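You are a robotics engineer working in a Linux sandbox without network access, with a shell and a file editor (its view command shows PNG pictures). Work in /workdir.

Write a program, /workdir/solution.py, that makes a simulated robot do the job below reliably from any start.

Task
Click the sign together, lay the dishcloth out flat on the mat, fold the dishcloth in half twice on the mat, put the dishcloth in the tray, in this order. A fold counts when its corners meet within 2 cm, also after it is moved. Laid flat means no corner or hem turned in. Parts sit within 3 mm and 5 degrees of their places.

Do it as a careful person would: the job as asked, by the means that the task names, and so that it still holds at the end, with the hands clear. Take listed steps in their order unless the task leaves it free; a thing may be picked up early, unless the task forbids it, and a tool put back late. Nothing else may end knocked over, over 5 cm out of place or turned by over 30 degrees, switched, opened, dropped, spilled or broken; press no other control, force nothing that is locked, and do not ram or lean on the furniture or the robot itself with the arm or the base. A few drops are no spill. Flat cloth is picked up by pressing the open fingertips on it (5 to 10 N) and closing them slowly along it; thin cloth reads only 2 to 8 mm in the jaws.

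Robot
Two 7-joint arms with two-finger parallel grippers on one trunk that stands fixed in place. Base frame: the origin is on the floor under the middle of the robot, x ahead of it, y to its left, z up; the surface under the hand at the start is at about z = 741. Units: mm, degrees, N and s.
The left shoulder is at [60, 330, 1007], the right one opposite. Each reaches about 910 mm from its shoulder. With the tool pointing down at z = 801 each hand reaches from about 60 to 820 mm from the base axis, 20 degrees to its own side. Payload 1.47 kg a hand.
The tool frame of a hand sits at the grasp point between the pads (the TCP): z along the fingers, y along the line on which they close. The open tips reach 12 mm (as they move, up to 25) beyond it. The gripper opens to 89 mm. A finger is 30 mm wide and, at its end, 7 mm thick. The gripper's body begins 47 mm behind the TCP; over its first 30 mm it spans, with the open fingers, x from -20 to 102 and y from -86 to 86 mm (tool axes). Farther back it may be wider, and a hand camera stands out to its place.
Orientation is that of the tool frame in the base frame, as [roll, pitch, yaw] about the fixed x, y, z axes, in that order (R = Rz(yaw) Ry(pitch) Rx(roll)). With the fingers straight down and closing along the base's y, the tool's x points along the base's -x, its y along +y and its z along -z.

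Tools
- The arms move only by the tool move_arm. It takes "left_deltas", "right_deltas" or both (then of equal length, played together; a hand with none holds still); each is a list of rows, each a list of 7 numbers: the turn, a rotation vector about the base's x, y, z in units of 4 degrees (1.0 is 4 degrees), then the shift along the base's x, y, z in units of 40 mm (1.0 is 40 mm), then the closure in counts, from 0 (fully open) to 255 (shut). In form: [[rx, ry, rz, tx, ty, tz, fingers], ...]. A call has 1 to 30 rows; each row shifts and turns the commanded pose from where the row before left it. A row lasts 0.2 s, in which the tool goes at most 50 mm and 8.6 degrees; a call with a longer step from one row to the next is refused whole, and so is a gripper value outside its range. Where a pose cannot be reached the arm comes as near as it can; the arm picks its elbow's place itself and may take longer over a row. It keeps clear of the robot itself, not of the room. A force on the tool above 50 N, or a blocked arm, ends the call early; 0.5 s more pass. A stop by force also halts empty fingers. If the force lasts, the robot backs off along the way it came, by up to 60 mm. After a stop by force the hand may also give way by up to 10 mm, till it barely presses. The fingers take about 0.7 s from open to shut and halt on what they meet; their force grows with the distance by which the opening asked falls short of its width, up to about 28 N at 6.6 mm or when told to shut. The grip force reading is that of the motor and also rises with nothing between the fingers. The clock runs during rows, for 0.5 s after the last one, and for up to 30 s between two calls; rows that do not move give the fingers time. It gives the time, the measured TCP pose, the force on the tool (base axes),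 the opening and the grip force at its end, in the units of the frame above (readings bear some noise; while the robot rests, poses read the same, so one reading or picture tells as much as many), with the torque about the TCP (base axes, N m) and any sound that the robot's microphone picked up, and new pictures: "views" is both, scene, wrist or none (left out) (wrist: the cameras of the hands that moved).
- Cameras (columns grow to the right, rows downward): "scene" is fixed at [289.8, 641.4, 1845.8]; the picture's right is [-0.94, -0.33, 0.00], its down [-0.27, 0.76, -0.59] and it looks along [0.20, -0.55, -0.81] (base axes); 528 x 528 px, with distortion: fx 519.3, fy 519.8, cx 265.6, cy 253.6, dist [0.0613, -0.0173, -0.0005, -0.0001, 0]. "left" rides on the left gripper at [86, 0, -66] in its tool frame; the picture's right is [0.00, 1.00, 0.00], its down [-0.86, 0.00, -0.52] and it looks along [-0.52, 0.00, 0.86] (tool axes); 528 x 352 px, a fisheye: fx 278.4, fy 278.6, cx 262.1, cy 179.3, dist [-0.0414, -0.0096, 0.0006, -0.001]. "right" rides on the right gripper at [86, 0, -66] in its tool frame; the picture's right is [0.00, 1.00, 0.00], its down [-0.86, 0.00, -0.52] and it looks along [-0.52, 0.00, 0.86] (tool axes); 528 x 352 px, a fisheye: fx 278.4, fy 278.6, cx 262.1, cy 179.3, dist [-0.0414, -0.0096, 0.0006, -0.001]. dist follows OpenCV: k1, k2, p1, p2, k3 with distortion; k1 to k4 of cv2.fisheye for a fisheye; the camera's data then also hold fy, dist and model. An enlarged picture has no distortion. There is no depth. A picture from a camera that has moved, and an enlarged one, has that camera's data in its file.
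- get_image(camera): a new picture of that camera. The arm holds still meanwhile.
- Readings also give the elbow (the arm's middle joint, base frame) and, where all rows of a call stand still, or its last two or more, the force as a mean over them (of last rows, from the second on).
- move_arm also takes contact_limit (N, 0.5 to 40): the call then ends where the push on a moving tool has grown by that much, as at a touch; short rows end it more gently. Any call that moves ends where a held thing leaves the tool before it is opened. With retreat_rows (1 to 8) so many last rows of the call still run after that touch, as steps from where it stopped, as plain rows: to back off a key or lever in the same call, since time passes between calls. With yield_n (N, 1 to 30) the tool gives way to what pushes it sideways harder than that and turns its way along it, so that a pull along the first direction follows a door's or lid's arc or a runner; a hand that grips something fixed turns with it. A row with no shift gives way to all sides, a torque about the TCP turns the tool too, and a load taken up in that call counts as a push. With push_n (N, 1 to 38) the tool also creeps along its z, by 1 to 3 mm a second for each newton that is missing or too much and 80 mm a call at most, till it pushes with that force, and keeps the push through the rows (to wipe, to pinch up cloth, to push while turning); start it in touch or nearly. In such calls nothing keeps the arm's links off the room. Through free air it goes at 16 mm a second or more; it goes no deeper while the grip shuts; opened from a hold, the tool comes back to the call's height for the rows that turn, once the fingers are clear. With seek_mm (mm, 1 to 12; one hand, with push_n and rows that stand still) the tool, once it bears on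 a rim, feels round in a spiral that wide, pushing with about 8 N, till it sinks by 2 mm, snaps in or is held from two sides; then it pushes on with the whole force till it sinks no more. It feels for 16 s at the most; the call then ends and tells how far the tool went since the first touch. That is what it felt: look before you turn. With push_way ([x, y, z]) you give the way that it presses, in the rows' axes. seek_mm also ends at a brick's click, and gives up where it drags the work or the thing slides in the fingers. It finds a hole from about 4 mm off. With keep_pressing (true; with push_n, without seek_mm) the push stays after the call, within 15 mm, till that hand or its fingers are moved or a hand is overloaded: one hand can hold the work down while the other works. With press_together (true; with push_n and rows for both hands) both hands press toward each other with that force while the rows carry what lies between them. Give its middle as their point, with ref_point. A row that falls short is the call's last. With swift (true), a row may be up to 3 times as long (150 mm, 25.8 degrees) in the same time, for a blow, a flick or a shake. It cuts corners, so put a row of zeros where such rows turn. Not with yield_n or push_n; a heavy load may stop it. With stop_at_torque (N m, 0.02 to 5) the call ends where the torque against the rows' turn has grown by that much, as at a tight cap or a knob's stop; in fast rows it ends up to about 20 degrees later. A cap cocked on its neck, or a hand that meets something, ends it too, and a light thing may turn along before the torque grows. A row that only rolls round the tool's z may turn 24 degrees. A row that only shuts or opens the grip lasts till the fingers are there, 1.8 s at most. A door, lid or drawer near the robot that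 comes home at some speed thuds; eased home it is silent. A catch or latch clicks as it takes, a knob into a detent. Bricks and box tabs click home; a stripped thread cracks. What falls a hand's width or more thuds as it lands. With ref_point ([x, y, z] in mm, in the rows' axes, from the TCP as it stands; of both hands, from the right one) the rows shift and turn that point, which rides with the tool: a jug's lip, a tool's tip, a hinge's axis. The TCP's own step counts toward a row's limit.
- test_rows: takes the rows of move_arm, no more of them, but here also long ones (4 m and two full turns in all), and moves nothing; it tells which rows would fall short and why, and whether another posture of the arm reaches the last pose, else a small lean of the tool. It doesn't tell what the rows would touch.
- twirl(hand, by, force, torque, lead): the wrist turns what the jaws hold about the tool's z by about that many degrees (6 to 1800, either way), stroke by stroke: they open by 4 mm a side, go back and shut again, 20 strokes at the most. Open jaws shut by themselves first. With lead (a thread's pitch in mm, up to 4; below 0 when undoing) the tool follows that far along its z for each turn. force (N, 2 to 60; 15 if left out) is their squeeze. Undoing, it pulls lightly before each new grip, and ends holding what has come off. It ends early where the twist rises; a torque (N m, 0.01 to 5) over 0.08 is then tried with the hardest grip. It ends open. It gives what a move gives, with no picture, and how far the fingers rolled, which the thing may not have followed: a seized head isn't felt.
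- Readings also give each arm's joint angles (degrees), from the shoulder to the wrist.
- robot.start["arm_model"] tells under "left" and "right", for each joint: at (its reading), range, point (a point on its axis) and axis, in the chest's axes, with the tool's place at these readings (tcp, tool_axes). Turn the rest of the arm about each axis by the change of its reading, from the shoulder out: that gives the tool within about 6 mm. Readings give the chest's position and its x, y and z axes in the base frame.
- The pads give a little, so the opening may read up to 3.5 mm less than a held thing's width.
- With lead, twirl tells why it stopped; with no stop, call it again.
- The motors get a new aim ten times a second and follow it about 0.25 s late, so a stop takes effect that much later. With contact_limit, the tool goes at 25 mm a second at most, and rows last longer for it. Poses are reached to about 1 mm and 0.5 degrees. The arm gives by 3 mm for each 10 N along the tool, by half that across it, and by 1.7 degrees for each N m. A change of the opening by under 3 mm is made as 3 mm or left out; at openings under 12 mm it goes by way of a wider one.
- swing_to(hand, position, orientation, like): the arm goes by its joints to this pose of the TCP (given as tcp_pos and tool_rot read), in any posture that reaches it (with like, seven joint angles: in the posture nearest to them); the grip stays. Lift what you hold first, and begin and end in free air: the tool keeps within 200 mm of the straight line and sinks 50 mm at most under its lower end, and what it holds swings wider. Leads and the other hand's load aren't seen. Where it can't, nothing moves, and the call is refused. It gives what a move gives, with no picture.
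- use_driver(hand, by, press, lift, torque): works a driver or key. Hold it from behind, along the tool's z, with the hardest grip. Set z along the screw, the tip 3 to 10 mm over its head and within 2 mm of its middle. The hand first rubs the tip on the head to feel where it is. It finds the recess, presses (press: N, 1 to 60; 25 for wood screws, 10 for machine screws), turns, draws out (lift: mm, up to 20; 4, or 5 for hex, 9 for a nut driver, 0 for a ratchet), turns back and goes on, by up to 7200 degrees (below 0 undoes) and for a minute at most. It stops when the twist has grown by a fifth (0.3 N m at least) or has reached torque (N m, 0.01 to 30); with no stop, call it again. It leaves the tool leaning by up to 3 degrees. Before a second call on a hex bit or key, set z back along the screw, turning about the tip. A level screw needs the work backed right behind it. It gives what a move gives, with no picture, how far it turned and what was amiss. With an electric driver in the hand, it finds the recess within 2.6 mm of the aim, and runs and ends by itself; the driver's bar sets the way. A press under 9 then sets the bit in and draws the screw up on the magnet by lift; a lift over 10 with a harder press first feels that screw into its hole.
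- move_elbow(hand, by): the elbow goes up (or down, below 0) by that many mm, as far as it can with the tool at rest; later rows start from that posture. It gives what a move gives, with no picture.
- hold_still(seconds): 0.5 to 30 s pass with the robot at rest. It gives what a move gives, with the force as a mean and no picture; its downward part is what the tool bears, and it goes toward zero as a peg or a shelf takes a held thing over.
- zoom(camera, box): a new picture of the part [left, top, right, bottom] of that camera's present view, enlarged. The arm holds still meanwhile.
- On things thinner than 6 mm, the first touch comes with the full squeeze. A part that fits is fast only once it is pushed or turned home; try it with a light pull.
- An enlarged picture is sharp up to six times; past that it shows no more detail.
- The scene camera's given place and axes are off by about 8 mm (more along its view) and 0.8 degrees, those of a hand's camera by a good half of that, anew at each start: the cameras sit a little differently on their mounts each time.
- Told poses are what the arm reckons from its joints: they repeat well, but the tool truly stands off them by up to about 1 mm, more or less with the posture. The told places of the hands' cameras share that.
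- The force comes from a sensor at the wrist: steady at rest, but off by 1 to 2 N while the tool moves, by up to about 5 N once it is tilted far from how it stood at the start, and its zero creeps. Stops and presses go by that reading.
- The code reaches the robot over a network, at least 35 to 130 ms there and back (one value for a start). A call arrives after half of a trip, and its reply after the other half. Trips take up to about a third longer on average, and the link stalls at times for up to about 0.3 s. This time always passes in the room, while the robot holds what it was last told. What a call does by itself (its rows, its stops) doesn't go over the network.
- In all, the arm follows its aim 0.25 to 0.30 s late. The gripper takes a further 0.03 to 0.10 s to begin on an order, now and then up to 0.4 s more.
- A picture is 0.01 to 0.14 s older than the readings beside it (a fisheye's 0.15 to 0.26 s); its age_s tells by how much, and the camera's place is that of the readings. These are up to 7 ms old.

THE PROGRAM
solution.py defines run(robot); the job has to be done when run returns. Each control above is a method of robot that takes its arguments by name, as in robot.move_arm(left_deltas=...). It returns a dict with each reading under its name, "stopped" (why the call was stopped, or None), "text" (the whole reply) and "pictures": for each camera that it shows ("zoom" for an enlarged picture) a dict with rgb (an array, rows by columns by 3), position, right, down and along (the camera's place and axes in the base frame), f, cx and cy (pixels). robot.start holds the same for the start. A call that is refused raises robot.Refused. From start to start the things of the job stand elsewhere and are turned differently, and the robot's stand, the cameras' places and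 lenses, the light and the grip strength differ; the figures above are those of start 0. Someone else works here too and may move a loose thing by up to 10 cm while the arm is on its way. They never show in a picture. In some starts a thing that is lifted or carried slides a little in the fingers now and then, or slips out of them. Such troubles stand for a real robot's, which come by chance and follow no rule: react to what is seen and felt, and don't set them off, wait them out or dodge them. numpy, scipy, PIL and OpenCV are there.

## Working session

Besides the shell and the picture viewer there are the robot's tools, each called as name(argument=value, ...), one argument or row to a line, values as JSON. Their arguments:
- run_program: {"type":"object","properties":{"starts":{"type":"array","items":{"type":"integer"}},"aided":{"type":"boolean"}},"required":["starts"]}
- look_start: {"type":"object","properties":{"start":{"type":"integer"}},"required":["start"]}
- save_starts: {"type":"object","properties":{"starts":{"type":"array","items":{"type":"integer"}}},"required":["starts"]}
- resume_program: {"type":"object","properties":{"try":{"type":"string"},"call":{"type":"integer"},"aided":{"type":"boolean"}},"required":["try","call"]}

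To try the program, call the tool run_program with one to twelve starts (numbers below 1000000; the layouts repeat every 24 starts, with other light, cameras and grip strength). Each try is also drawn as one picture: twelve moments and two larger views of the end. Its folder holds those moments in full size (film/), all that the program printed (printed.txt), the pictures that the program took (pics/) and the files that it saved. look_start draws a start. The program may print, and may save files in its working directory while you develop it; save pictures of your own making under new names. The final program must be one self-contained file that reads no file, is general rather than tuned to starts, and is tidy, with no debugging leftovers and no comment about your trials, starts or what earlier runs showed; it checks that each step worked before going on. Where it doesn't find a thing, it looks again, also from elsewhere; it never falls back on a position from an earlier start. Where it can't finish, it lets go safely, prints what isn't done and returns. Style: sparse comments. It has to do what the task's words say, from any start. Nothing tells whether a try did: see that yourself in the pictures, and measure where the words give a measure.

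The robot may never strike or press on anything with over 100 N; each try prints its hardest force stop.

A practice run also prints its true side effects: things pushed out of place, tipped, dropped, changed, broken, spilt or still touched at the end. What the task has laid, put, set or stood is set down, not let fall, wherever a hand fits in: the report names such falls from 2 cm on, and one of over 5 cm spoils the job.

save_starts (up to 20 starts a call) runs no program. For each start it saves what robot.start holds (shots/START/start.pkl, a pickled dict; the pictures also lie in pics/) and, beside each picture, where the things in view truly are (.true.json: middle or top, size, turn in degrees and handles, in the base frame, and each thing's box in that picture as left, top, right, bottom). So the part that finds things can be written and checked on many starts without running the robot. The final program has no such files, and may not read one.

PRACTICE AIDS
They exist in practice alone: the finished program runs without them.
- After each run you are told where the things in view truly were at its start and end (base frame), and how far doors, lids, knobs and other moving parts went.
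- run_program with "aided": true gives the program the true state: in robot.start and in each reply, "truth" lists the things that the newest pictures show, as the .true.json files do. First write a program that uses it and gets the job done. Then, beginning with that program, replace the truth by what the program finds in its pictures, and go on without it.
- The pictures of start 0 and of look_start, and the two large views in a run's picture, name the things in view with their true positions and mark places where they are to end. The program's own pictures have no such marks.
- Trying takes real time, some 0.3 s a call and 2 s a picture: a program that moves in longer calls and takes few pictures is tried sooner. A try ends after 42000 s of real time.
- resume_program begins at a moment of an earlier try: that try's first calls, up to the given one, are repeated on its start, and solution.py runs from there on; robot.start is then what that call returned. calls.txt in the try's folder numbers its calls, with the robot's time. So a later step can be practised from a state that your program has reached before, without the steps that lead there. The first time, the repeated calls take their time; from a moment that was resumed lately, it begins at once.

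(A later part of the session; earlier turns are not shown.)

```bash
cd /workdir && cat src/c_fit.py src/d_parts.py
```

```text
# ---------------------------------------------------------------- outlines

def block(x, y, z):
    return np.array(list(itertools.product(x, y, z)), float)


def barrel(rings, x=0.0):
    """A convex body of revolution about z, from (radius, height) pairs."""
    return np.array([(x + r * cos(a), r * sin(a), z) for r, z in rings for a in range(0, 360, 15)])


def fingers(width):
    w, t = width / 2, tip(width)
    pieces = (block((-15, 15), (w, w + 7), (t - 40, t)), block((-10, 10), (w + 7, w + 14), (t - 40, t - 13)),
              block((-18, 18), (w - 1, w + 21), (t - 52, t - 33)), block((-19, 19), (max(w - 8, 2), w + 34), (t - 66, t - 50)),
              block((-20, 20), (max(w - 22, 0), w + 52), (t - 90, t - 62)))
    return [piece * (1, side, 1) for piece in pieces for side in (1, -1)]


PALM = [block((-52, 38), (-52, 52), (-260, -46)), block((30, 110), (-20, 20), (-125, -60))]


def placed(pieces, p, R):
    return [piece @ R.T + p for piece in pieces]


def stencil(view, pieces, margin=0.0):
    """The pixels that convex pieces cover, grown by a margin in pixels."""
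    mask = np.zeros(view.rgb.shape[:2], np.uint8)
    for piece in pieces:
        ahead = piece[(piece - view.origin) @ view.axes[2] > 5]
        if len(ahead):
            hull = cv2.convexHull(np.clip(view.project(ahead) * 8, -30000, 30000).round().astype(np.int32))
            cv2.fillConvexPoly(mask, hull, 1, shift=3)
    return cv2.distanceTransform(1 - mask, cv2.DIST_L2, 3) <= margin


def own_hand(view, margin):
    return stencil(view, placed(fingers(view.width), view.p, view.R), margin)


def sample(image, pixels):
    pixels = np.asarray(pixels, np.float32)
    flat = pixels.reshape(len(pixels), -1, 2)
    values = cv2.remap(image.astype(np.float32), flat, None, cv2.INTER_LINEAR, borderMode=cv2.BORDER_REPLICATE)
    return values.reshape(pixels.shape[:-1] + image.shape[2:])


def outline(view, pieces, screens, spacing):
    """Points on the outline of convex pieces that no screening box hides, and the outward normals in the picture."""
    flat = [view.project(piece).astype(np.float32) for piece in pieces]
    orders = [cv2.convexHull(corners, returnPoints=False)[:, 0] for corners in flat]
    points, normals = [], []
    for i, (piece, order) in enumerate(zip(pieces, orders)):
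        for a, b in zip(order, np.roll(order, -1)):
            n = int(norm(piece[b] - piece[a]) / spacing + 0.6)
            along = flat[i][b] - flat[i][a]
            if n == 0 or norm(along) < 1.5:
                continue
            normal = unit([along[1], -along[0]])
            line = piece[a] + (piece[b] - piece[a]) * (ramp(n) - 0.5 / n)[:, None]
            for point, outside in zip(line, (view.project(line) + 2 * normal).tolist()):
                if all(j == i or cv2.pointPolygonTest(flat[j][orders[j]], outside, False) < 0 for j in range(len(pieces))):
                    points.append(point)
                    normals.append(normal)
    points, normals = np.reshape(points, (-1, 3)), np.reshape(normals, (-1, 2))
    pixels = view.project(points)
    shown = ((pixels > 3) & (pixels < view.size - 4)).all(1)
    for box in screens:
        shown &= ~box.hides(view.origin, points, 1.5)
    return points[shown], normals[shown]


def edges(likeness, pixels, normals, reach):
    """Offset and height of the steepest fall in likeness along each normal; with several kinds of likeness any counts."""
    t = np.arange(-int(reach) - 4, int(reach) + 5)
    across = normals[:, None, None, ::-1] * (1, -1) * np.array([-2, 0, 2])[:, None]
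    profile = sample(likeness, pixels[:, None, None] + normals[:, None, None] * t[:, None, None] + across).mean(2)
    fall = (profile[:, :-6] + 2 * profile[:, 1:-5] + 2 * profile[:, 2:-4]
            - 2 * profile[:, 4:-2] - 2 * profile[:, 5:-1] - profile[:, 6:]) / 5
    fall, t = fall if likeness.ndim == 2 else norm(np.maximum(fall, 0)), t[3:-3]
    best = 1 + (fall * (1 - 0.3 * (t / t[-1]) ** 2))[:, 1:-1].argmax(1)
    a, b, c = (fall[np.arange(len(best)), best + k] for k in (-1, 0, 1))
    return t[best] + np.clip((a - c) / (2 * np.minimum(a - 2 * b + c, -1e-6)), -1, 1), b


def fit(sights, p, R, freedom, reaches=(6, 4, 2, 1, 0.7), slack=0.0, contrast=0.12, spacing=1.5):
    """Moves a model till its outline lies on the edges in the pictures.

    A sight is (view, likeness, screens, pieces); freedom is how far the model may be expected to shift and turn
    along its own axes, slack how far true edges may lie off it. Returns the pose and the share of the outline that an edge confirms.
    """
    freedom, state, support = np.array(freedom, float), np.zeros(6), 0.0

    def pose(v):
        return p + R @ (v[:3] * freedom[:3]), R @ Rotation.from_rotvec(v[3:] * freedom[3:], degrees=True).as_matrix()

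    for reach in reaches:
        p1, R1 = pose(state)
        found, heights = [], []
        for view, likeness, screens, pieces in sights:
            points, normals = outline(view, placed(pieces, p1, R1), screens, spacing)
            if len(points):
                scale = view.focal[0] / norm(points - view.origin)
                offsets, height = edges(likeness, view.project(points), normals, max(2, (reach + slack) * scale.mean()))
                found.append((view, (points - p1) @ R1, view.project(points) + normals * offsets[:, None], normals / scale[:, None]))
                heights.append(height)
        if sum(map(len, heights)) < 12:
            return p1, R1, 0.0
        heights = np.concatenate(heights)
        weights = np.clip(heights / contrast - 0.5, 0, 1)

        def misses(v):
            p2, R2 = pose(v)
            return np.concatenate([((view.project(local @ R2.T + p2) - target) * normal).sum(1) for view, local, target, normal in found])

        for _ in range(4):
            miss = misses(state)
            J = np.stack([(misses(state + 1e-3 * d) - miss) / 1e-3 for d in np.eye(6)], 1)
            weight = weights / (1 + (miss / (0.3 * reach + 2 * slack)) ** 2) ** 2 / (0.6 * reach) ** 2
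            state = state - np.linalg.solve(J.T @ (J * weight[:, None]) + np.eye(6), J.T @ (weight * miss) + state)
        if reach >= 1:
            support = np.mean((np.abs(misses(state)) < reach + slack) & (heights > contrast))
    return *pose(state), support


# ---------------------------------------------------------------- the parts of the sign

def tint(weights):
    """A likeness made of weighted sums of the logarithms of red, green and blue."""
    return lambda view: np.log(cv2.GaussianBlur(view.rgb, (0, 0), 0.7) + 4) @ np.float32(weights)


def gleam(view):
    """Steel differs from the ground in hue and is lighter than its own shadow; its highlights are cut off."""
    light = tint((0.4, 0.3, 0.3))(view)
    ground = np.log(cv2.medianBlur(np.uint8(view.rgb @ (0.4, 0.3, 0.3)), 151) + 4.0)
    return np.dstack([HUE(view), 0.95 * np.minimum(light - ground, 0.12)])


Grip = collections.namedtuple("Grip", "take hold width firm drawback")
WARM, RED, YELLOW, DARK = map(tint, ((1, 0, -1), (1, -1, 0), (0, 1, -1), (1, 0, -1.7)))
SOOTY = tint(((1, 3.5), (0, -3.5), (-1.7, 0)))
HUE = tint(np.kron(((1.5, 0.75), (0, -1.5), (-1.5, 0.75)), (1, -1)))
ANY = tint(np.kron(((0.3, 1, 0.5), (0.3, 0, -1), (0.3, -1, 0.5)), (1, -1)))


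class Part:
    """Its own x runs along it and its z points up in the finished sign; the origin is in the middle of its underside."""

    solid, handles, spins = [], [], (0, 180)
    travel, resists, takes, slack = 11, 6, 37, 0
    shade, levels, core, lies, raised, facing = "black", (0.4,), 1, [(np.eye(3), 0)], 0, 0

    def __init__(self, p, R):
        self.holder, self.host, self.local = None, None, (np.array(p, float), R)
        self.confirmed, self.touches_cloth, self.fumbled, self.missed = False, False, 0, 0

    @property
    def pose(self):
        carrier = self.holder or self.host
        return self.local if carrier is None else (carrier.p + carrier.R @ self.local[0], carrier.R @ self.local[1])

    def place(self, p, R, holder=None, host=None):
        self.holder, self.host = holder, host
        carrier = holder or host
        self.local = (p, R) if carrier is None else (carrier.R.T @ (p - carrier.p), carrier.R.T @ R)

    p = property(lambda self: self.pose[0])
    R = property(lambda self: self.pose[1])
    height = property(lambda self: max(piece[:, 2].max() for piece in self.solid))
    centre = property(lambda self: self.p + self.R[:, 2] * self.height / 2)
    crown = height
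    name = property(lambda self: type(self).__name__.lower())

    def stands_on(self, other):
        return self is other or (self.host is not None and self.host.stands_on(other))

    def pieces(self):
        return placed(self.solid, *self.pose)

    def boxes(self):
        return boxed(self.solid, *self.pose)

    def balls(self):
        balls = np.vstack([balls_in(piece.min(0) - 1, piece.max(0) + 1, 6) for piece in self.solid])
        return np.c_[balls[:, :3] @ self.local[1].T + self.local[0], balls[:, 3]]

    def look(self):
        """The pieces whose outline shows in a picture, and the likeness that shows it."""
        return self.solid, DARK

    def guesses(self):
        """The poses that a rough sighting leaves open."""
        return [(self.p + self.R @ shift, self.R) for shift in (0 * Y, 5 * Y, -5 * Y)]

    def read(self, view):
        """Settles what the outline leaves open."""

    def rests(self, spot):
        """Poses in which it can be put aside."""
        return [(spot, turn(Z, yaw)) for yaw in range(0, 360, 30)]

    def shifts(self, spot):
        """Poses in which a toppled part lies with its top toward the robot, so that a hand can stand it up."""
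        spins = [turn(Z, yaw - bearing(self.R[:, 2])) for yaw in range(135, 226, 15) if abs(self.R[2, 2]) < 0.5]
        return [(at(spot, self.centre[2] + 1) + spin @ (self.p - self.centre), spin @ self.R) for spin in spins]

    def stances(self):
        """The orientations that it may take on as the fingers close, each with its drawback."""
        return [(self.R, 0.0)]

    def leans(self):
        return range(-60, 61, 10)

    def grips(self):
        p, R = self.pose
        floor = min(piece[:, 2].min() for piece in self.pieces())
        grips = []
        for (middle, size, firm), (stance, drawback), axis in itertools.product(self.handles, self.stances(), range(3)):
            width = size[axis]
            if abs(stance[2, axis]) > 0.3 or width > 80:
                continue
            for y, lean in itertools.product((stance[:, axis], -stance[:, axis]), self.leans()):
                z = turn(y, lean) @ unit(y * y[2] - Z)
                axes = np.stack([np.cross(y, z), y, z], 1)
                tips = p + stance @ middle + 10 * z
                lowest = tips[2] - 15 * abs(axes[2, 0]) - (width / 2 + 12) * abs(y[2])
                tcp = tips + Z * max(0, floor + 1.3 - lowest) - tip(width) * z
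                awkward = drawback + (width > 40) + 2 * (not firm) + (lean / 45) ** 2 * (self.name != "post")
                grips.append(Grip((R.T @ (tcp - p), R.T @ axes), (stance.T @ (tcp - p), stance.T @ axes),
                                  width, firm and width < 40, awkward))
        return grips


class Foot(Part):
    solid = [block((-55, 55), (-27.5, 27.5), (0, 14)), *(barrel([(4.4, 14), (4.4, 25)], x) for x in (-32, 32))]
    face = np.vstack([block((d - 55, 55 - d), (d - 27.5, 27.5 - d), (z,)) for d, z in ((0.25, 11.3), (0.9, 13), (3, 14))])

    def look(self):
        return [self.face], WARM


class Post(Part):
    """Polished: only what faces up shows, for the rest mirrors the table."""

    solid = [barrel([(9, 0), (9, 60)]), barrel([(4.4, 60), (4.4, 68.5), (3, 71)])]
    handles = [((0, 0, 35), (18, 18, 71), True), ((0, 0, 14), (18, 18, 99), False), ((0, 0, 52), (18, 18, 99), False)]
    spins, shade, levels, core, lies = range(0, 360, 20), "steel", (0.8,), (0.85, 0.65, 1), [(turn(Y, 90), 0), (np.eye(3), 0.3)]
    upright = property(lambda self: self.R[2, 2] > 0.8)
    slack = property(lambda self: 0 if self.upright else 0.6)

    def look(self):
        if self.upright:
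            return self.solid, ANY
        up = self.R[2]
        side = unit(np.cross(up, Z))
        arc = [s * side * across + up * height for across, height in ((7.4, 3), (6.4, 6.4), (3.4, 8.3)) for s in (1, -1)]
        return [np.array([q * scale + Z * z for q in arc for z in ends]) for scale, ends in ((1, (0, 60)), (0.55, (60, 70.5)))], gleam

    def guesses(self):
        ways = [self.R] if self.upright else [self.R, turn(Z, 180) @ self.R]
        return [(self.centre - R[:, 2] * back, R) for R in ways for back in ((35.5,) if self.upright else (18, 27, 36, 45))]

    def rests(self, spot):
        return [(spot + Z * 9 - heading(yaw) * 35, turn(Z, yaw) @ turn(Y, 90)) for yaw in range(0, 360, 30)]

    def stances(self):
        if self.upright:
            return [(self.R @ turn(Z, spin), 0.0) for spin in range(0, 90, 15)]
        level = turn(Z, bearing(self.R[:, 2])) @ turn(Y, 90)
        return [(level @ turn(Z, spin), (spin / 9) ** 2) for spin in (-14, -7, 0, 7, 14)]

    def leans(self):
        return (-70, -55, 55, 70) if self.upright else (-35, -20, 0, 20, 35)


class Frame(Part):
    solid = [block((-46.7, 46.7), (-9.8, 9.8), (0, 17)), *(block((38 * s, 47 * s), (-4.4, 4.4), (17, 55.5)) for s in (1, -1))]
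    handles = [((0, 0, 8.5), (94, 20, 17), True), *(((x, 0, 42), (9, 99, 99), False) for x in (42.5, -42.5))]
    crown, levels, lies = 17, (0.28, 0.6), [(np.eye(3), 0), (turn(X, 90), 0.15)]

    def look(self):
        return self.solid, DARK if self.holder or self.host or self.R[2, 2] > 0.9 else SOOTY


class Card(Part):
    solid, travel, resists, takes = [block((-42, 42), (-0.8, 0.8), (0, 60))], 39, 22, 10
    handles = [((0, 0, 49), (84, 2, 22), True)]
    shade, levels, raised, facing = "yellow", (0.3, 0.6, 0.9), 8, 0.5

    def look(self):
        return [block((-42, 42), (-0.7, 0.7), (0 if self.holder or self.host else 13, 60))], YELLOW

    def rests(self, spot):
        return []

    def stances(self):
        return [(turn(Z, bearing(self.R[:, 0])) @ turn(X, lean), (lean / 4) ** 2) for lean in (-6, -3, 0, 3, 6)]


class Clip(Part):
    solid, travel, resists = [block((-34.8, 34.8), (-5.9, 5.9), (0, 29.7))], 10, 9.5
    handles = [((0, 0, 18), (70, 12, 99), True), ((0, 0, 15), (99, 99, 30), False)]
    shade, levels, lies = "red", (0.5, 0.9), [(np.eye(3), 0), (turn(X, 90), 0.15)]

    def look(self):
        return self.solid, RED

    def read(self, view):
        """Lying on its side, it shows its lettering toward its top."""
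        if abs(self.R[2, 1]) > 0.5:
            lines = np.array([block(range(-18, 19), (6 * self.R[2, 1],), (z,)) for z in (7, 23)])
            lower, upper = sample(RED(view), view.project(lines @ self.R.T + self.p)).mean(1)
            if lower < upper:
                self.place(2 * self.centre - self.p, turn(Z, 180) @ self.R)


def screens(rig, part):
    """What may stand between a camera and this part."""
    return ([box for other in rig.parts if other is not part for box in other.boxes()] + rig.fixtures.get("block", [])
            + [box for hand in rig.hands for box in boxed(fingers(hand.width) + PALM, hand.p, hand.R)])


def measure(rig, part, views, shift, twist, reaches=(8, 5, 3, 2, 1, 0.6), axes=np.eye(3)):
    """Fits the part and all on it to the pictures; it may shift and twist by about so much along the given axes."""
    (p, R), pivot, sights = part.pose, part.centre, []
    for member in (other for other in rig.parts if other.stands_on(part)):
        pieces, likeness = member.look()
        local = [(piece - pivot) @ axes for piece in placed(pieces, *member.pose)]
        sights += [(view, likeness(view), screens(rig, member), local) for view in views]
    p1, R1, support = fit(sights, pivot, axes, np.maximum([*shift, *twist], 0.01), reaches, part.slack)
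    if support > 0.35:
        part.place(p1 + R1 @ axes.T @ (p - pivot), R1 @ axes.T @ R, part.holder, part.host)
    return support


def calibrate(hand, foot):
    """Finds how the camera really sits on the hand, from views of the foot's top."""
    eye, p, R = hand.eye, at(foot.p, TABLE), foot.R
    hand.other.park()
    spots = eye.vantages(p, hand.outward(p) + np.arange(-90, 91, 30), (15, 35, 55), (215, 260))
    chosen = sorted(spots, key=lambda spot: spot[3])[:1]
    for _ in range(min(6, len(spots) - 1)):
        chosen.append(max(spots, key=lambda spot: min(norm(turn_between(spot[1], other[1])) for other in chosen) - spot[3]))
    seen = []
    for spot in sorted(chosen, key=lambda spot: spot[2][6]):
        hand.go(*spot[:3])
        view = eye.zoom(p, 165)
        p1, R1, support = fit([(view, WARM(view), screens(hand.rig, foot), [foot.face])], p, R,
                              (8, 8, 8, 2, 2, 3), (16, 12, 8, 5, 3, 2, 1, 0.6, 0.4), spacing=2)
        if support > 0.6:
            seen.append((view, view.project(foot.face @ R1.T + p1)))
    if len(seen) < 4:
        raise Failed("the foot is not where it was seen")

    def misses(v):
        face = foot.face @ (turn(Z, v[9]) @ R).T + p + v[6:9]
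        return np.ravel([(view.mounted(v[:6]).project(face) - corners) * norm(p - view.origin) / view.focal[0]
                         for view, corners in seen])

    v = least_squares(lambda v: np.r_[misses(v) / 0.4, v[:3] / 4, v[3:6] / 0.4, v[8] / 0.5], np.zeros(10), loss="soft_l1").x
    if misses(v).std() > 0.8:
        raise Failed("the views of the foot do not agree")
    eye.mount, eye.calibrated = v[:6], True
    foot.place(at(p + v[6:9], TABLE), turn(Z, v[9]) @ R)
```

```bash
cd /workdir && cat src/e_chart.py src/f_plan.py
```

```text
# ---------------------------------------------------------------- finding things

# Ranges of log R/G, log B/G and log G, each less the table's own.
SHADES = {
    "table": ((-0.09, 0.06), (-0.10, 0.20), (-1.2, 0.5)),
    "mat": ((0.04, 0.135), (-0.32, -0.19), (-0.3, 0.5)),
    "tray": ((-0.14, 0.15), (-0.45, -0.15), (0.42, 2)),
    "paper": ((0.11, 0.25), (-0.30, -0.12), (0.05, 2)),
    "black": ((0.08, 0.26), (-0.25, -0.09), (-1.5, -0.1)),
    "steel": ((0.09, 0.24), (-0.225, -0.08), (0.0, 2)),
    "red": ((0.62, 3), (-0.45, 0.05), (-1.5, 0.3)),
    "yellow": ((0.1, 0.55), (-3, -0.58), (-1, 2)),
    "brown": ((0.27, 0.62), (-0.95, -0.37), (-0.9, 0.6)),
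    "cloth": ((0.145, 3), (-0.37, -0.19), (-1.3, 2)),
}
CELL = 2.0
KIT = ((Foot, 1), (Card, 1), (Clip, 1), (Frame, 1), (Post, 2))
OUTLOOKS = {"left": ((430, 400), (640, 420), (640, 140)), "right": ((640, -60), (640, -350), (440, -130))}


def shades(view):
    """The picture's colours less those of the table, which is the bluest large thing in it.

    Burnt-out white is taken for cloth next to red stripes, and for the tray or paper elsewhere.
    """
    rgb = cv2.GaussianBlur(view.rgb, (0, 0), 0.9)
    r, g, b = np.log(rgb + 4).transpose(2, 0, 1)
    colours = np.stack([r - g, b - g, g], -1)
    lit = colours[g > np.percentile(g, 90) - 1.3]
    blueness = lit[:, 1] - lit[:, 0]
    mode = np.percentile(blueness, 96)
    for _ in range(3):
        mode = np.median(blueness[np.abs(blueness - mode) < 0.08])
    colours -= np.median(lit[np.abs(blueness - mode) < 0.08], 0)
    burnt = (rgb.max(-1) > 243) & (rgb.min(-1) > 180)
    striped = cv2.dilate(np.uint8(colours[..., 0] > 0.35), np.ones((31, 31)))[burnt]
    colours[burnt] = np.where(striped[:, None], (0.27, -0.27, 1), (0.13, -0.27, 1))
    return colours


def grown(mask, mm):
    """The mask grown by so many millimetres, or shrunk if below zero."""
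    if mm < 0:
        return ~grown(~mask, -mm)
    return cv2.distanceTransform(np.uint8(~mask), cv2.DIST_L2, 5) <= mm / CELL


def largest(mask):
    _, labels, stats, _ = cv2.connectedComponentsWithStats(np.uint8(mask))
    return labels == 1 + stats[1:, 4].argmax() if len(stats) > 1 else mask


def footprint(pieces, half):
    mask = np.zeros((2 * half + 1, 2 * half + 1), np.uint8)
    for piece in pieces:
        cv2.fillConvexPoly(mask, cv2.convexHull(np.int32((piece[:, 1::-1] / CELL + half) * 16)), 1, shift=4)
    return mask > 0


def share(layer, mask):
    """The mean of a layer under a mask, for each place of the mask."""
    return cv2.filter2D(layer, -1, np.float32(mask) / mask.sum(), borderType=cv2.BORDER_CONSTANT)


class Chart:
    """The table seen from above, put together from wide pictures."""

    def __init__(self, views, low=(130, -720), high=(1030, 800)):
        self.views = views
        self.grid = np.stack(np.meshgrid(*(np.arange(a, a + (b - a) // (4 * CELL) * 4 * CELL - 1, CELL) for a, b in zip(low[:2], high[:2])), indexing="ij"), -1)
        self.colours = [shades(view) for view in views]
        self.free = [~own_hand(view, 5 if view.mount.any() else 16) & (colours[..., 2] > -1.7)
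                     for view, colours in zip(views, self.colours)]

    def cover(self, pieces, margin=5):
        """Leaves out whatever these pieces account for."""
        self.free = [free & ~stencil(view, pieces, margin) for view, free in zip(self.views, self.free)]

    def layer(self, shade, z):
        """For each cell at this height, how far the pictures show this shade there; steep views count most."""
        coarse = cv2.resize(self.grid, None, fx=0.25, fy=0.25)
        points = np.dstack([coarse, np.full(coarse.shape[:2], z)])
        low, high = np.transpose(SHADES[shade])
        shown, seen = 0, 0.02
        for view, colours, free in zip(self.views, self.colours, self.free):
            pixels, weight = (cv2.resize(np.float32(values), self.grid.shape[1::-1])
                              for values in (view.project(points), unit(view.origin - points)[..., 2] ** 6))
            match = ((colours > low) & (colours < high)).all(-1) & free
            both = cv2.remap(np.float32(np.dstack([match, free])), pixels, None, cv2.INTER_LINEAR)
            shown, seen = shown + both[..., 0] * weight, seen + both[..., 1] * weight
        return shown / seen

    def best(self, score, yaws):
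        """The best value, place and yaw of a map that is made for each yaw."""
        found = []
        for yaw in yaws:
            values = score(turn(Z, yaw))
            cell = np.unravel_index(values.argmax(), values.shape)
            found.append((values[cell], at(self.grid[cell], TABLE), yaw))
        return max(found, key=lambda way: way[0])

    def slab(self, evidence, size, yaws):
        piece = block((-size[0] / 2, size[0] / 2), (-size[1] / 2, size[1] / 2), (0,))

        def score(R):
            return share(evidence, footprint([piece @ R.T], int(norm(piece[0]) / CELL) + 2))

        return self.best(score, self.best(score, yaws)[2] + np.arange(-2, 2.1, 0.5))

    def find(self, kind, allowed):
        """Score and pose for each way in which such a part may lie, the likeliest first."""
        found = [(self.spot(kind, R, allowed), handicap) for R, handicap in kind.lies]
        return [way[0] for way in sorted(found, key=lambda way: way[1] - way[0][0])]

    def spot(self, kind, R, allowed):
        """Score and pose of the likeliest part of this kind that lies in orientation R, at any yaw."""
        model = kind(Z * 0, R)
        pieces = placed(model.solid, -model.centre, R)
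        floor, top = np.vstack(pieces)[:, 2].min(), np.vstack(pieces)[:, 2].max()
        cuts = [(self.layer(kind.shade, round(TABLE + kind.raised + (top - floor) * level)),
                 [piece * kind.core for piece in pieces if piece[:, 2].min() <= floor + (top - floor) * level <= piece[:, 2].max()])
                for level in kind.levels]
        clutter = 0.5 * self.layer("cloth", 741) + self.layer("brown", 750) if kind is Post else 0

        def score(spin):
            masks = [footprint(placed(cut, 0, spin), 44) for _, cut in cuts]
            around = grown(masks[0], 20) & ~grown(masks[0], 10)
            inside = np.mean([share(layer, mask) for (layer, _), mask in zip(cuts, masks)], 0)
            return (inside - share(0.7 * cuts[0][0] + clutter, around)) * allowed

        value, p, yaw = self.best(score, range(0, 360 if kind is Frame else 180, 10))
        return value, (p + Z * (kind.raised - floor) - turn(Z, yaw) @ model.centre, turn(Z, yaw) @ R)


def look_over(rig, shift=0):
    """Wide pictures of the whole table, each with the camera that took it."""
    views = {}
    for hand in rig.hands:
        hand.other.park()
        hand.grip(89)
        for place in OUTLOOKS[hand.side]:
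            place = at(place, TABLE) + shift * Y - abs(shift) * X
            R = tool(0 if place[0] > 560 else hand.outward(place), 31)
            hand.go(hand.eye.pose(place, R, 390), R)
            views[hand.eye.wide()] = hand.eye
    return views


def find_furniture(rig, chart):
    """Places the table's edges, the mat, the leaflet and the carton."""
    table, paper = chart.layer("table", 741), chart.layer("paper", 741)
    rig.low, rig.high = np.percentile(chart.grid[grown(grown(table > 0.5, -8), 8)], (0.05, 99.95), axis=0)
    sure, p, yaw = chart.slab(chart.layer("mat", 741) - table, (330, 460), range(-16, 17, 4))
    rig.mat = at(p, MAT), yaw

    def foot_line(R):
        bands = ([block((0, 24), (-210, 210), (0,))], [block((-20, 0), (-210, 210), (0,))],
                 [block((0, 24), (212 * s, 240 * s), (0,)) for s in (1, -1)])
        return sum(share(layer, footprint(placed(band, 0, R), 130)) for layer, band in zip((paper, table, table / 2), bands))

    upright, p, yaw = chart.best(foot_line, range(-40, 41, 2))
    if sure < 0.5 or upright < 1.5:
        raise Failed("the mat and the leaflet are not in sight")
    R = turn(Z, yaw)
    rig.fixtures = {"leaflet": [Box(p + R @ (96 + 46 * s, 0, 133), R @ turn(Y, -19 * s), (12, 424, 284)) for s in (1, -1)]}
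    brown = largest(grown(grown(chart.layer("brown", 810) > 0.5, -25), 25))
    if brown.any():
        middle, size, yaw = cv2.minAreaRect(np.float32(chart.grid[brown]))
        rig.fixtures["carton"] = [Box(at(middle, TABLE + 58), turn(Z, yaw), (*np.maximum(np.add(size, 30), 200), 116))]


def find_tray(rig, chart):
    evidence = chart.layer("tray", 803) - chart.layer("table", 803) - chart.layer("mat", 803)
    evidence -= chart.grid[..., 1] > rig.mat[0][1] - 150
    sure, p, yaw = chart.slab(evidence, (406, 274), range(-90, 90, 4))
    dbg2('tray sure %.2f' % sure, p, yaw)  #dbg
    if sure < 0.3:
        raise Failed("the tray is not in sight")
    rig.fixtures["tray"] = [Box(p + Z * 32, turn(Z, yaw), (412, 280, 64))]


def mask_known(rig, chart, sought=None):
    """Covers all that is known in the pictures and returns the cells in which a part could be."""
    lettering = Box(rig.mat[0] - heading(rig.mat[1]) * 141, turn(Z, rig.mat[1]), (16, 120, 1))
    for view, free in zip(chart.views, chart.free):
        ground = view.onto(np.indices(view.size).T, TABLE)[..., :2]
        free &= ((ground > rig.low + 10) & (ground < rig.high - 10)).all(-1)
    for box in itertools.chain([lettering], *(boxes for name, boxes in rig.fixtures.items()
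                                              if name != "block" or type(sought) is not Card)):
        chart.cover([box.lattice()], 4)
    for part in rig.parts:
        if not part.stands_on(sought):
            chart.cover(part.pieces(), 2)
    allowed = ((chart.grid > rig.low + 25) & (chart.grid < rig.high - 25)).all(-1)
    return allowed & (rig.fixtures["leaflet"][0].distance(np.dstack([chart.grid, np.full(allowed.shape, TABLE)])) > 4)


def find_parts(rig, views):
    """Adds the parts that are not accounted for, leaving out places where a closer look has shown nothing."""
    chart = Chart(views, rig.low, rig.high)
    free = mask_known(rig, chart) * np.clip(1.25 - norm(chart.grid - rig.mat[0][:2]) / 1500, 0, 1)
    for kind, count in KIT:
        allowed = free.copy()
        for part in rig.doubted:
            allowed *= (norm(chart.grid - part.centre[:2]) > 30) | (type(part) is not kind)
        for _ in range(count - len(rig.all(kind))):
            sure, pose = chart.find(kind, allowed)[0]
            if sure > 0.33:
                rig.parts.append(kind(*pose))
                chart.cover(rig.parts[-1].pieces(), 6)


def settle_on(rig, part, views, reach):
    """Fits a part that rests on the table; returns the share of its outline that the pictures confirm."""
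    lean, rise = 3 if part.name == "card" else 0, 0.3 if views[0].mount.any() else 5
    return measure(rig, part, views, (reach, reach, rise), (lean, 0, reach),
                   [r for r in (12, 8, 5, 3, 2, 1, 0.6) if r <= 1.5 * reach], turn(Z, bearing(part.R[:, 0])))


def recognise(rig, part, eye):
    """Searches for the part around its last place and measures it."""
    kind, before = type(part), part.pose
    chart = Chart([eye.wide()], part.centre - 170, part.centre + 170)
    nearness = np.clip(1.1 - norm(chart.grid - part.centre[:2]) / 400, 0, 1)
    found = chart.find(kind, mask_known(rig, chart, part) * nearness)
    if found[0][0] < 0.25:
        return False
    sightings = [kind(p, R @ turn(Z, 180) if kind is Foot and R[:, 0] @ part.R[:, 0] < 0 else R)
                 for sure, (p, R) in found[:None if rig.disturbed else 1] if sure > 0.25]
    view, fits = eye.zoom(sightings[0].centre, 170), []
    for guess in (guess for sighting in sightings for guess in sighting.guesses()):
        part.place(*guess)
        fits.append((settle_on(rig, part, [view], 6) - 0.17 * (kind is Post and part.upright), part.pose))
    support, pose = max(fits, key=lambda way: way[0])
    part.confirmed = support > 0.63
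    part.place(*(pose if part.confirmed else before))
    if part.confirmed:
        part.read(view)
        chart.cover(part.pieces(), 3)
        cloth = grown(grown(chart.layer("cloth", TABLE + 5) > 0.5, -6), 6)
        part.touches_cloth = (cloth & (norm(chart.grid - part.centre[:2]) < 30)).sum() > 10
        dbg2('near cloth', part.name, np.min(norm(chart.grid - part.centre[:2])[cloth], initial=200).round(), part.touches_cloth)  #dbg
        if kind is Card:
            rig.fixtures["block"] = [Box(at(part.p, TABLE + 10), turn(Z, bearing(part.R[:, 0])), (76, 28, 20))]
    return part.confirmed


def inspect(rig, part):
    """Looks at a part from close by, from several places if need be; tells whether it is there."""
    hands = sorted((hand for hand in rig.hands if not hand.held), key=lambda hand: norm(part.p - hand.chain.shoulder))
    tried = []
    for hand in hands:
        spots = hand.eye.vantages(part.centre, hand.outward(part.p) + np.arange(-70, 71, 35), (20, 35, 50), (250,), alone=True)

        def drawback(spot):
            ray = unit(part.centre - spot[0] - spot[1] @ hand.eye.place)
            return (spot[3] + 8 * (1 + ray[2]) + 12 * abs(abs(ray @ part.R[:, 1]) - part.facing)
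                    + sum(max(0, 40 - norm(turn_between(R, spot[1]))) for R in tried) / 4)

        for _ in range(min(len(spots), 3 - len(tried))):
            spot = min(spots, key=drawback)
            tried.append(spot[1])
            hand.other.park()
            hand.grip(89)
            hand.go(*spot[:3])
            if recognise(rig, part, hand.eye):
                return True
    return False


def take_stock(rig, views, kinds):
    """Finds parts in the wide pictures and keeps those of these kinds only if a closer look bears them out."""
    for _ in range(4):
        find_parts(rig, views)
        wrong = [part for kind in kinds for part in rig.all(kind) if not (part.host or part.confirmed or inspect(rig, part))]
        rig.doubted += wrong
        rig.parts = [part for part in rig.parts if part not in wrong]
        if not wrong:
            return


def survey(rig):
    """Charts the table and calibrates both cameras on the sign's foot."""
    views = {}
    for shift in (0, 60, -60):
        views.update(look_over(rig, shift))
        try:
            chart = Chart(list(views))
            find_furniture(rig, chart)
            find_tray(rig, chart)
            take_stock(rig, list(views), [Foot])
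            for foot, hand in itertools.product(rig.all(Foot), rig.hands):
                if not hand.eye.calibrated:
                    calibrate(hand, foot)
        except Failed as why:
            print(f"Looking again: {why}.")
        if all(hand.eye.calibrated for hand in rig.hands):
            break
        rig.parts, rig.doubted = [], []
    else:
        raise Failed("the things on the table were not found")
    chart = Chart([view.mounted(eye.mount) for view, eye in views.items()])
    find_furniture(rig, chart)
    find_tray(rig, chart)
    rig.parts = rig.all(Foot)
    take_stock(rig, chart.views, [kind for kind, _ in KIT])


# ---------------------------------------------------------------- choosing grips

HOVER = 50.0


def compose(pose, local):
    return pose[0] + pose[1] @ local[0], pose[1] @ local[1]


def opening_for(width):
    return float(np.clip(width + 15, 28, 89))


def effort(hand, grips, poses, part=None):
    """How hard each grip is in each pose, infinite if impossible: as the part is taken, or as the given part is held."""
    cost, free = np.full((len(grips), len(poses)), np.inf), []
    for (i, grip), (j, pose) in itertools.product(enumerate(grips), enumerate(poses)):
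        p, R = compose(pose, grip.hold if part else grip.take)
        if norm(p - 240 * R[:, 2] - hand.chain.shoulder) > 760 or R[2, 2] > -0.1:
            continue
        balls = hand.shape(p + np.outer((0, 0.4, 1), Z * HOVER), np.tile(R, (3, 1, 1)), opening_for(grip.width))
        above = balls[0, :, 2] - balls[0, :, 3] - TABLE
        gap = hand.rig.clearance(balls, [part], floor=False).min()
        if gap > 2 and above.min() > -1 and above[balls[0, :, 3] > 8].min() > 5:
            free.append((i, j, p, R, max(0, 6 - gap) / 2))
    if free:
        i, j, p, R, tight = map(np.array, zip(*free))
        q, strain = hand.chain.postures(p, R)
        strain = np.maximum(strain, hand.chain.solve(p + Z * HOVER, R, q, relax=0)[1])
        clear = hand.rig.clearance(hand.chain.links(q), [part]) > 10
        cost[i, j] = np.where((strain < 25) & clear, strain + tight, np.inf)
    return cost


def best_few(hand, grips, cost, count):
    order = np.argsort(cost)[:min(count, np.isfinite(cost).sum())]
    return hand, [grips[i] for i in order], np.array(cost)[order]


def cheapest(ways, poses, part):
    """For each pose, the (cost, hand, grip) that brings the part there best."""
    best = [(np.inf, None, None)] * len(poses)
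    for hand, grips, cost in ways:
        total = effort(hand, grips, poses, part) + cost[:, None]
        for j in range(len(poses) if grips else 0):
            if total[:, j].min() < best[j][0]:
                best[j] = total[:, j].min(), hand, grips[total[:, j].argmin()]
    return best


def plan(rig, part, seat, spot):
    """Hand, grip, pose and whether that is the seat or only a step toward it on the spot; None if no hand can take the part."""
    seats, rests = [(seat[0], seat[1] @ turn(Z, spin)) for spin in part.spins], part.rests(spot)
    grips = part.grips()
    costs = [effort(hand, grips, [part.pose])[:, 0] + [grip.drawback for grip in grips] for hand in rig.hands]

    def takes(suitable, count):
        return [best_few(hand, grips, np.where(suitable, cost, np.inf), count) for hand, cost in zip(rig.hands, costs)]

    plans = [(*way, pose, True) for way, pose in zip(cheapest(takes([grip.firm for grip in grips], 20), seats, part), seats)]
    if min(way[0] for way in plans) > 9 and rests:
        finals = [grip for grip in type(part)(*rests[0]).grips() if grip.firm and grip.drawback < 2]
        onward = [best_few(hand, finals, effort(hand, finals, seats, part).min(1) + [grip.drawback for grip in finals], 4)
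                  for hand in rig.hands]
        rise = np.array([rests[0][1][2] @ grip.hold[1] for grip in grips])
        first = cheapest(takes((rise[:, 0] > -0.7) & (rise[:, 2] < -0.45), 8), rests, part)
        for (cost, hand, grip), then, pose in zip(first, cheapest(onward, rests, part), rests):
            plans.append((0.6 * (cost + then[0]) + 5, hand, grip, pose, False))
    if min(way[0] for way in plans) > 25 and rests:
        shifts = part.shifts(spot)
        plans += [(25 + cost, hand, grip, pose, False) for (cost, hand, grip), pose in zip(cheapest(takes(True, 8), shifts, part), shifts)]
    best = min(plans, key=lambda way: way[0])
    return best[1:] if best[0] < 60 else None


def way_out(rig, part, spot):
    """The stance in which the nearly shut fingertips, pressing on the part, draw it to where it lies freer."""
    shifts = np.array([heading(yaw) * length for yaw in range(0, 360, 15) for length in (45, 85, 125)])
    steps = np.linspace(0, shifts, 13).swapaxes(0, 1)
    gaps = rig.clearance(part.balls() + np.pad(steps, ((0, 0), (0, 0), (0, 1)))[:, :, None], [part], floor=False)
    ends = part.centre + shifts
    merit = np.minimum(gaps[:, -1], 70) - norm(ends - spot) / 4
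    possible = (gaps.min(1) > np.minimum(gaps[:, 0], 6) - 1.5) & ((ends[:, :2] > rig.low + 60) & (ends[:, :2] < rig.high - 60)).all(1)
    top = at(part.pieces()[0].mean(0), part.pieces()[0][:, 2].max() + 3)
    length = bearing(part.R[:, 2 if type(part) is Post else 0])
    tools = [(tool(length + spin, tilt, roll), abs(tilt) / 10 + abs(roll) / 6)
             for spin in (0, 180) for tilt in (0, 25, -25, 45) for roll in (0, 20, -20, 35, -35)]
    for i in sorted(np.flatnonzero(possible), key=lambda i: -merit[i])[:6]:
        tracks = [[(top + step - R[:, 2] * tip(10) + Z * 15 * abs(R[2, 0]), R) for step in steps[i]] for R, _ in tools]
        choices = [stance for hand in rig.hands for stance in stances(hand, tracks, 10, np.array([cost for _, cost in tools]), 4, [part])]
        if choices:
            return easiest(choices)
    raise Failed(f"no hand can get at the {part.name}")
```

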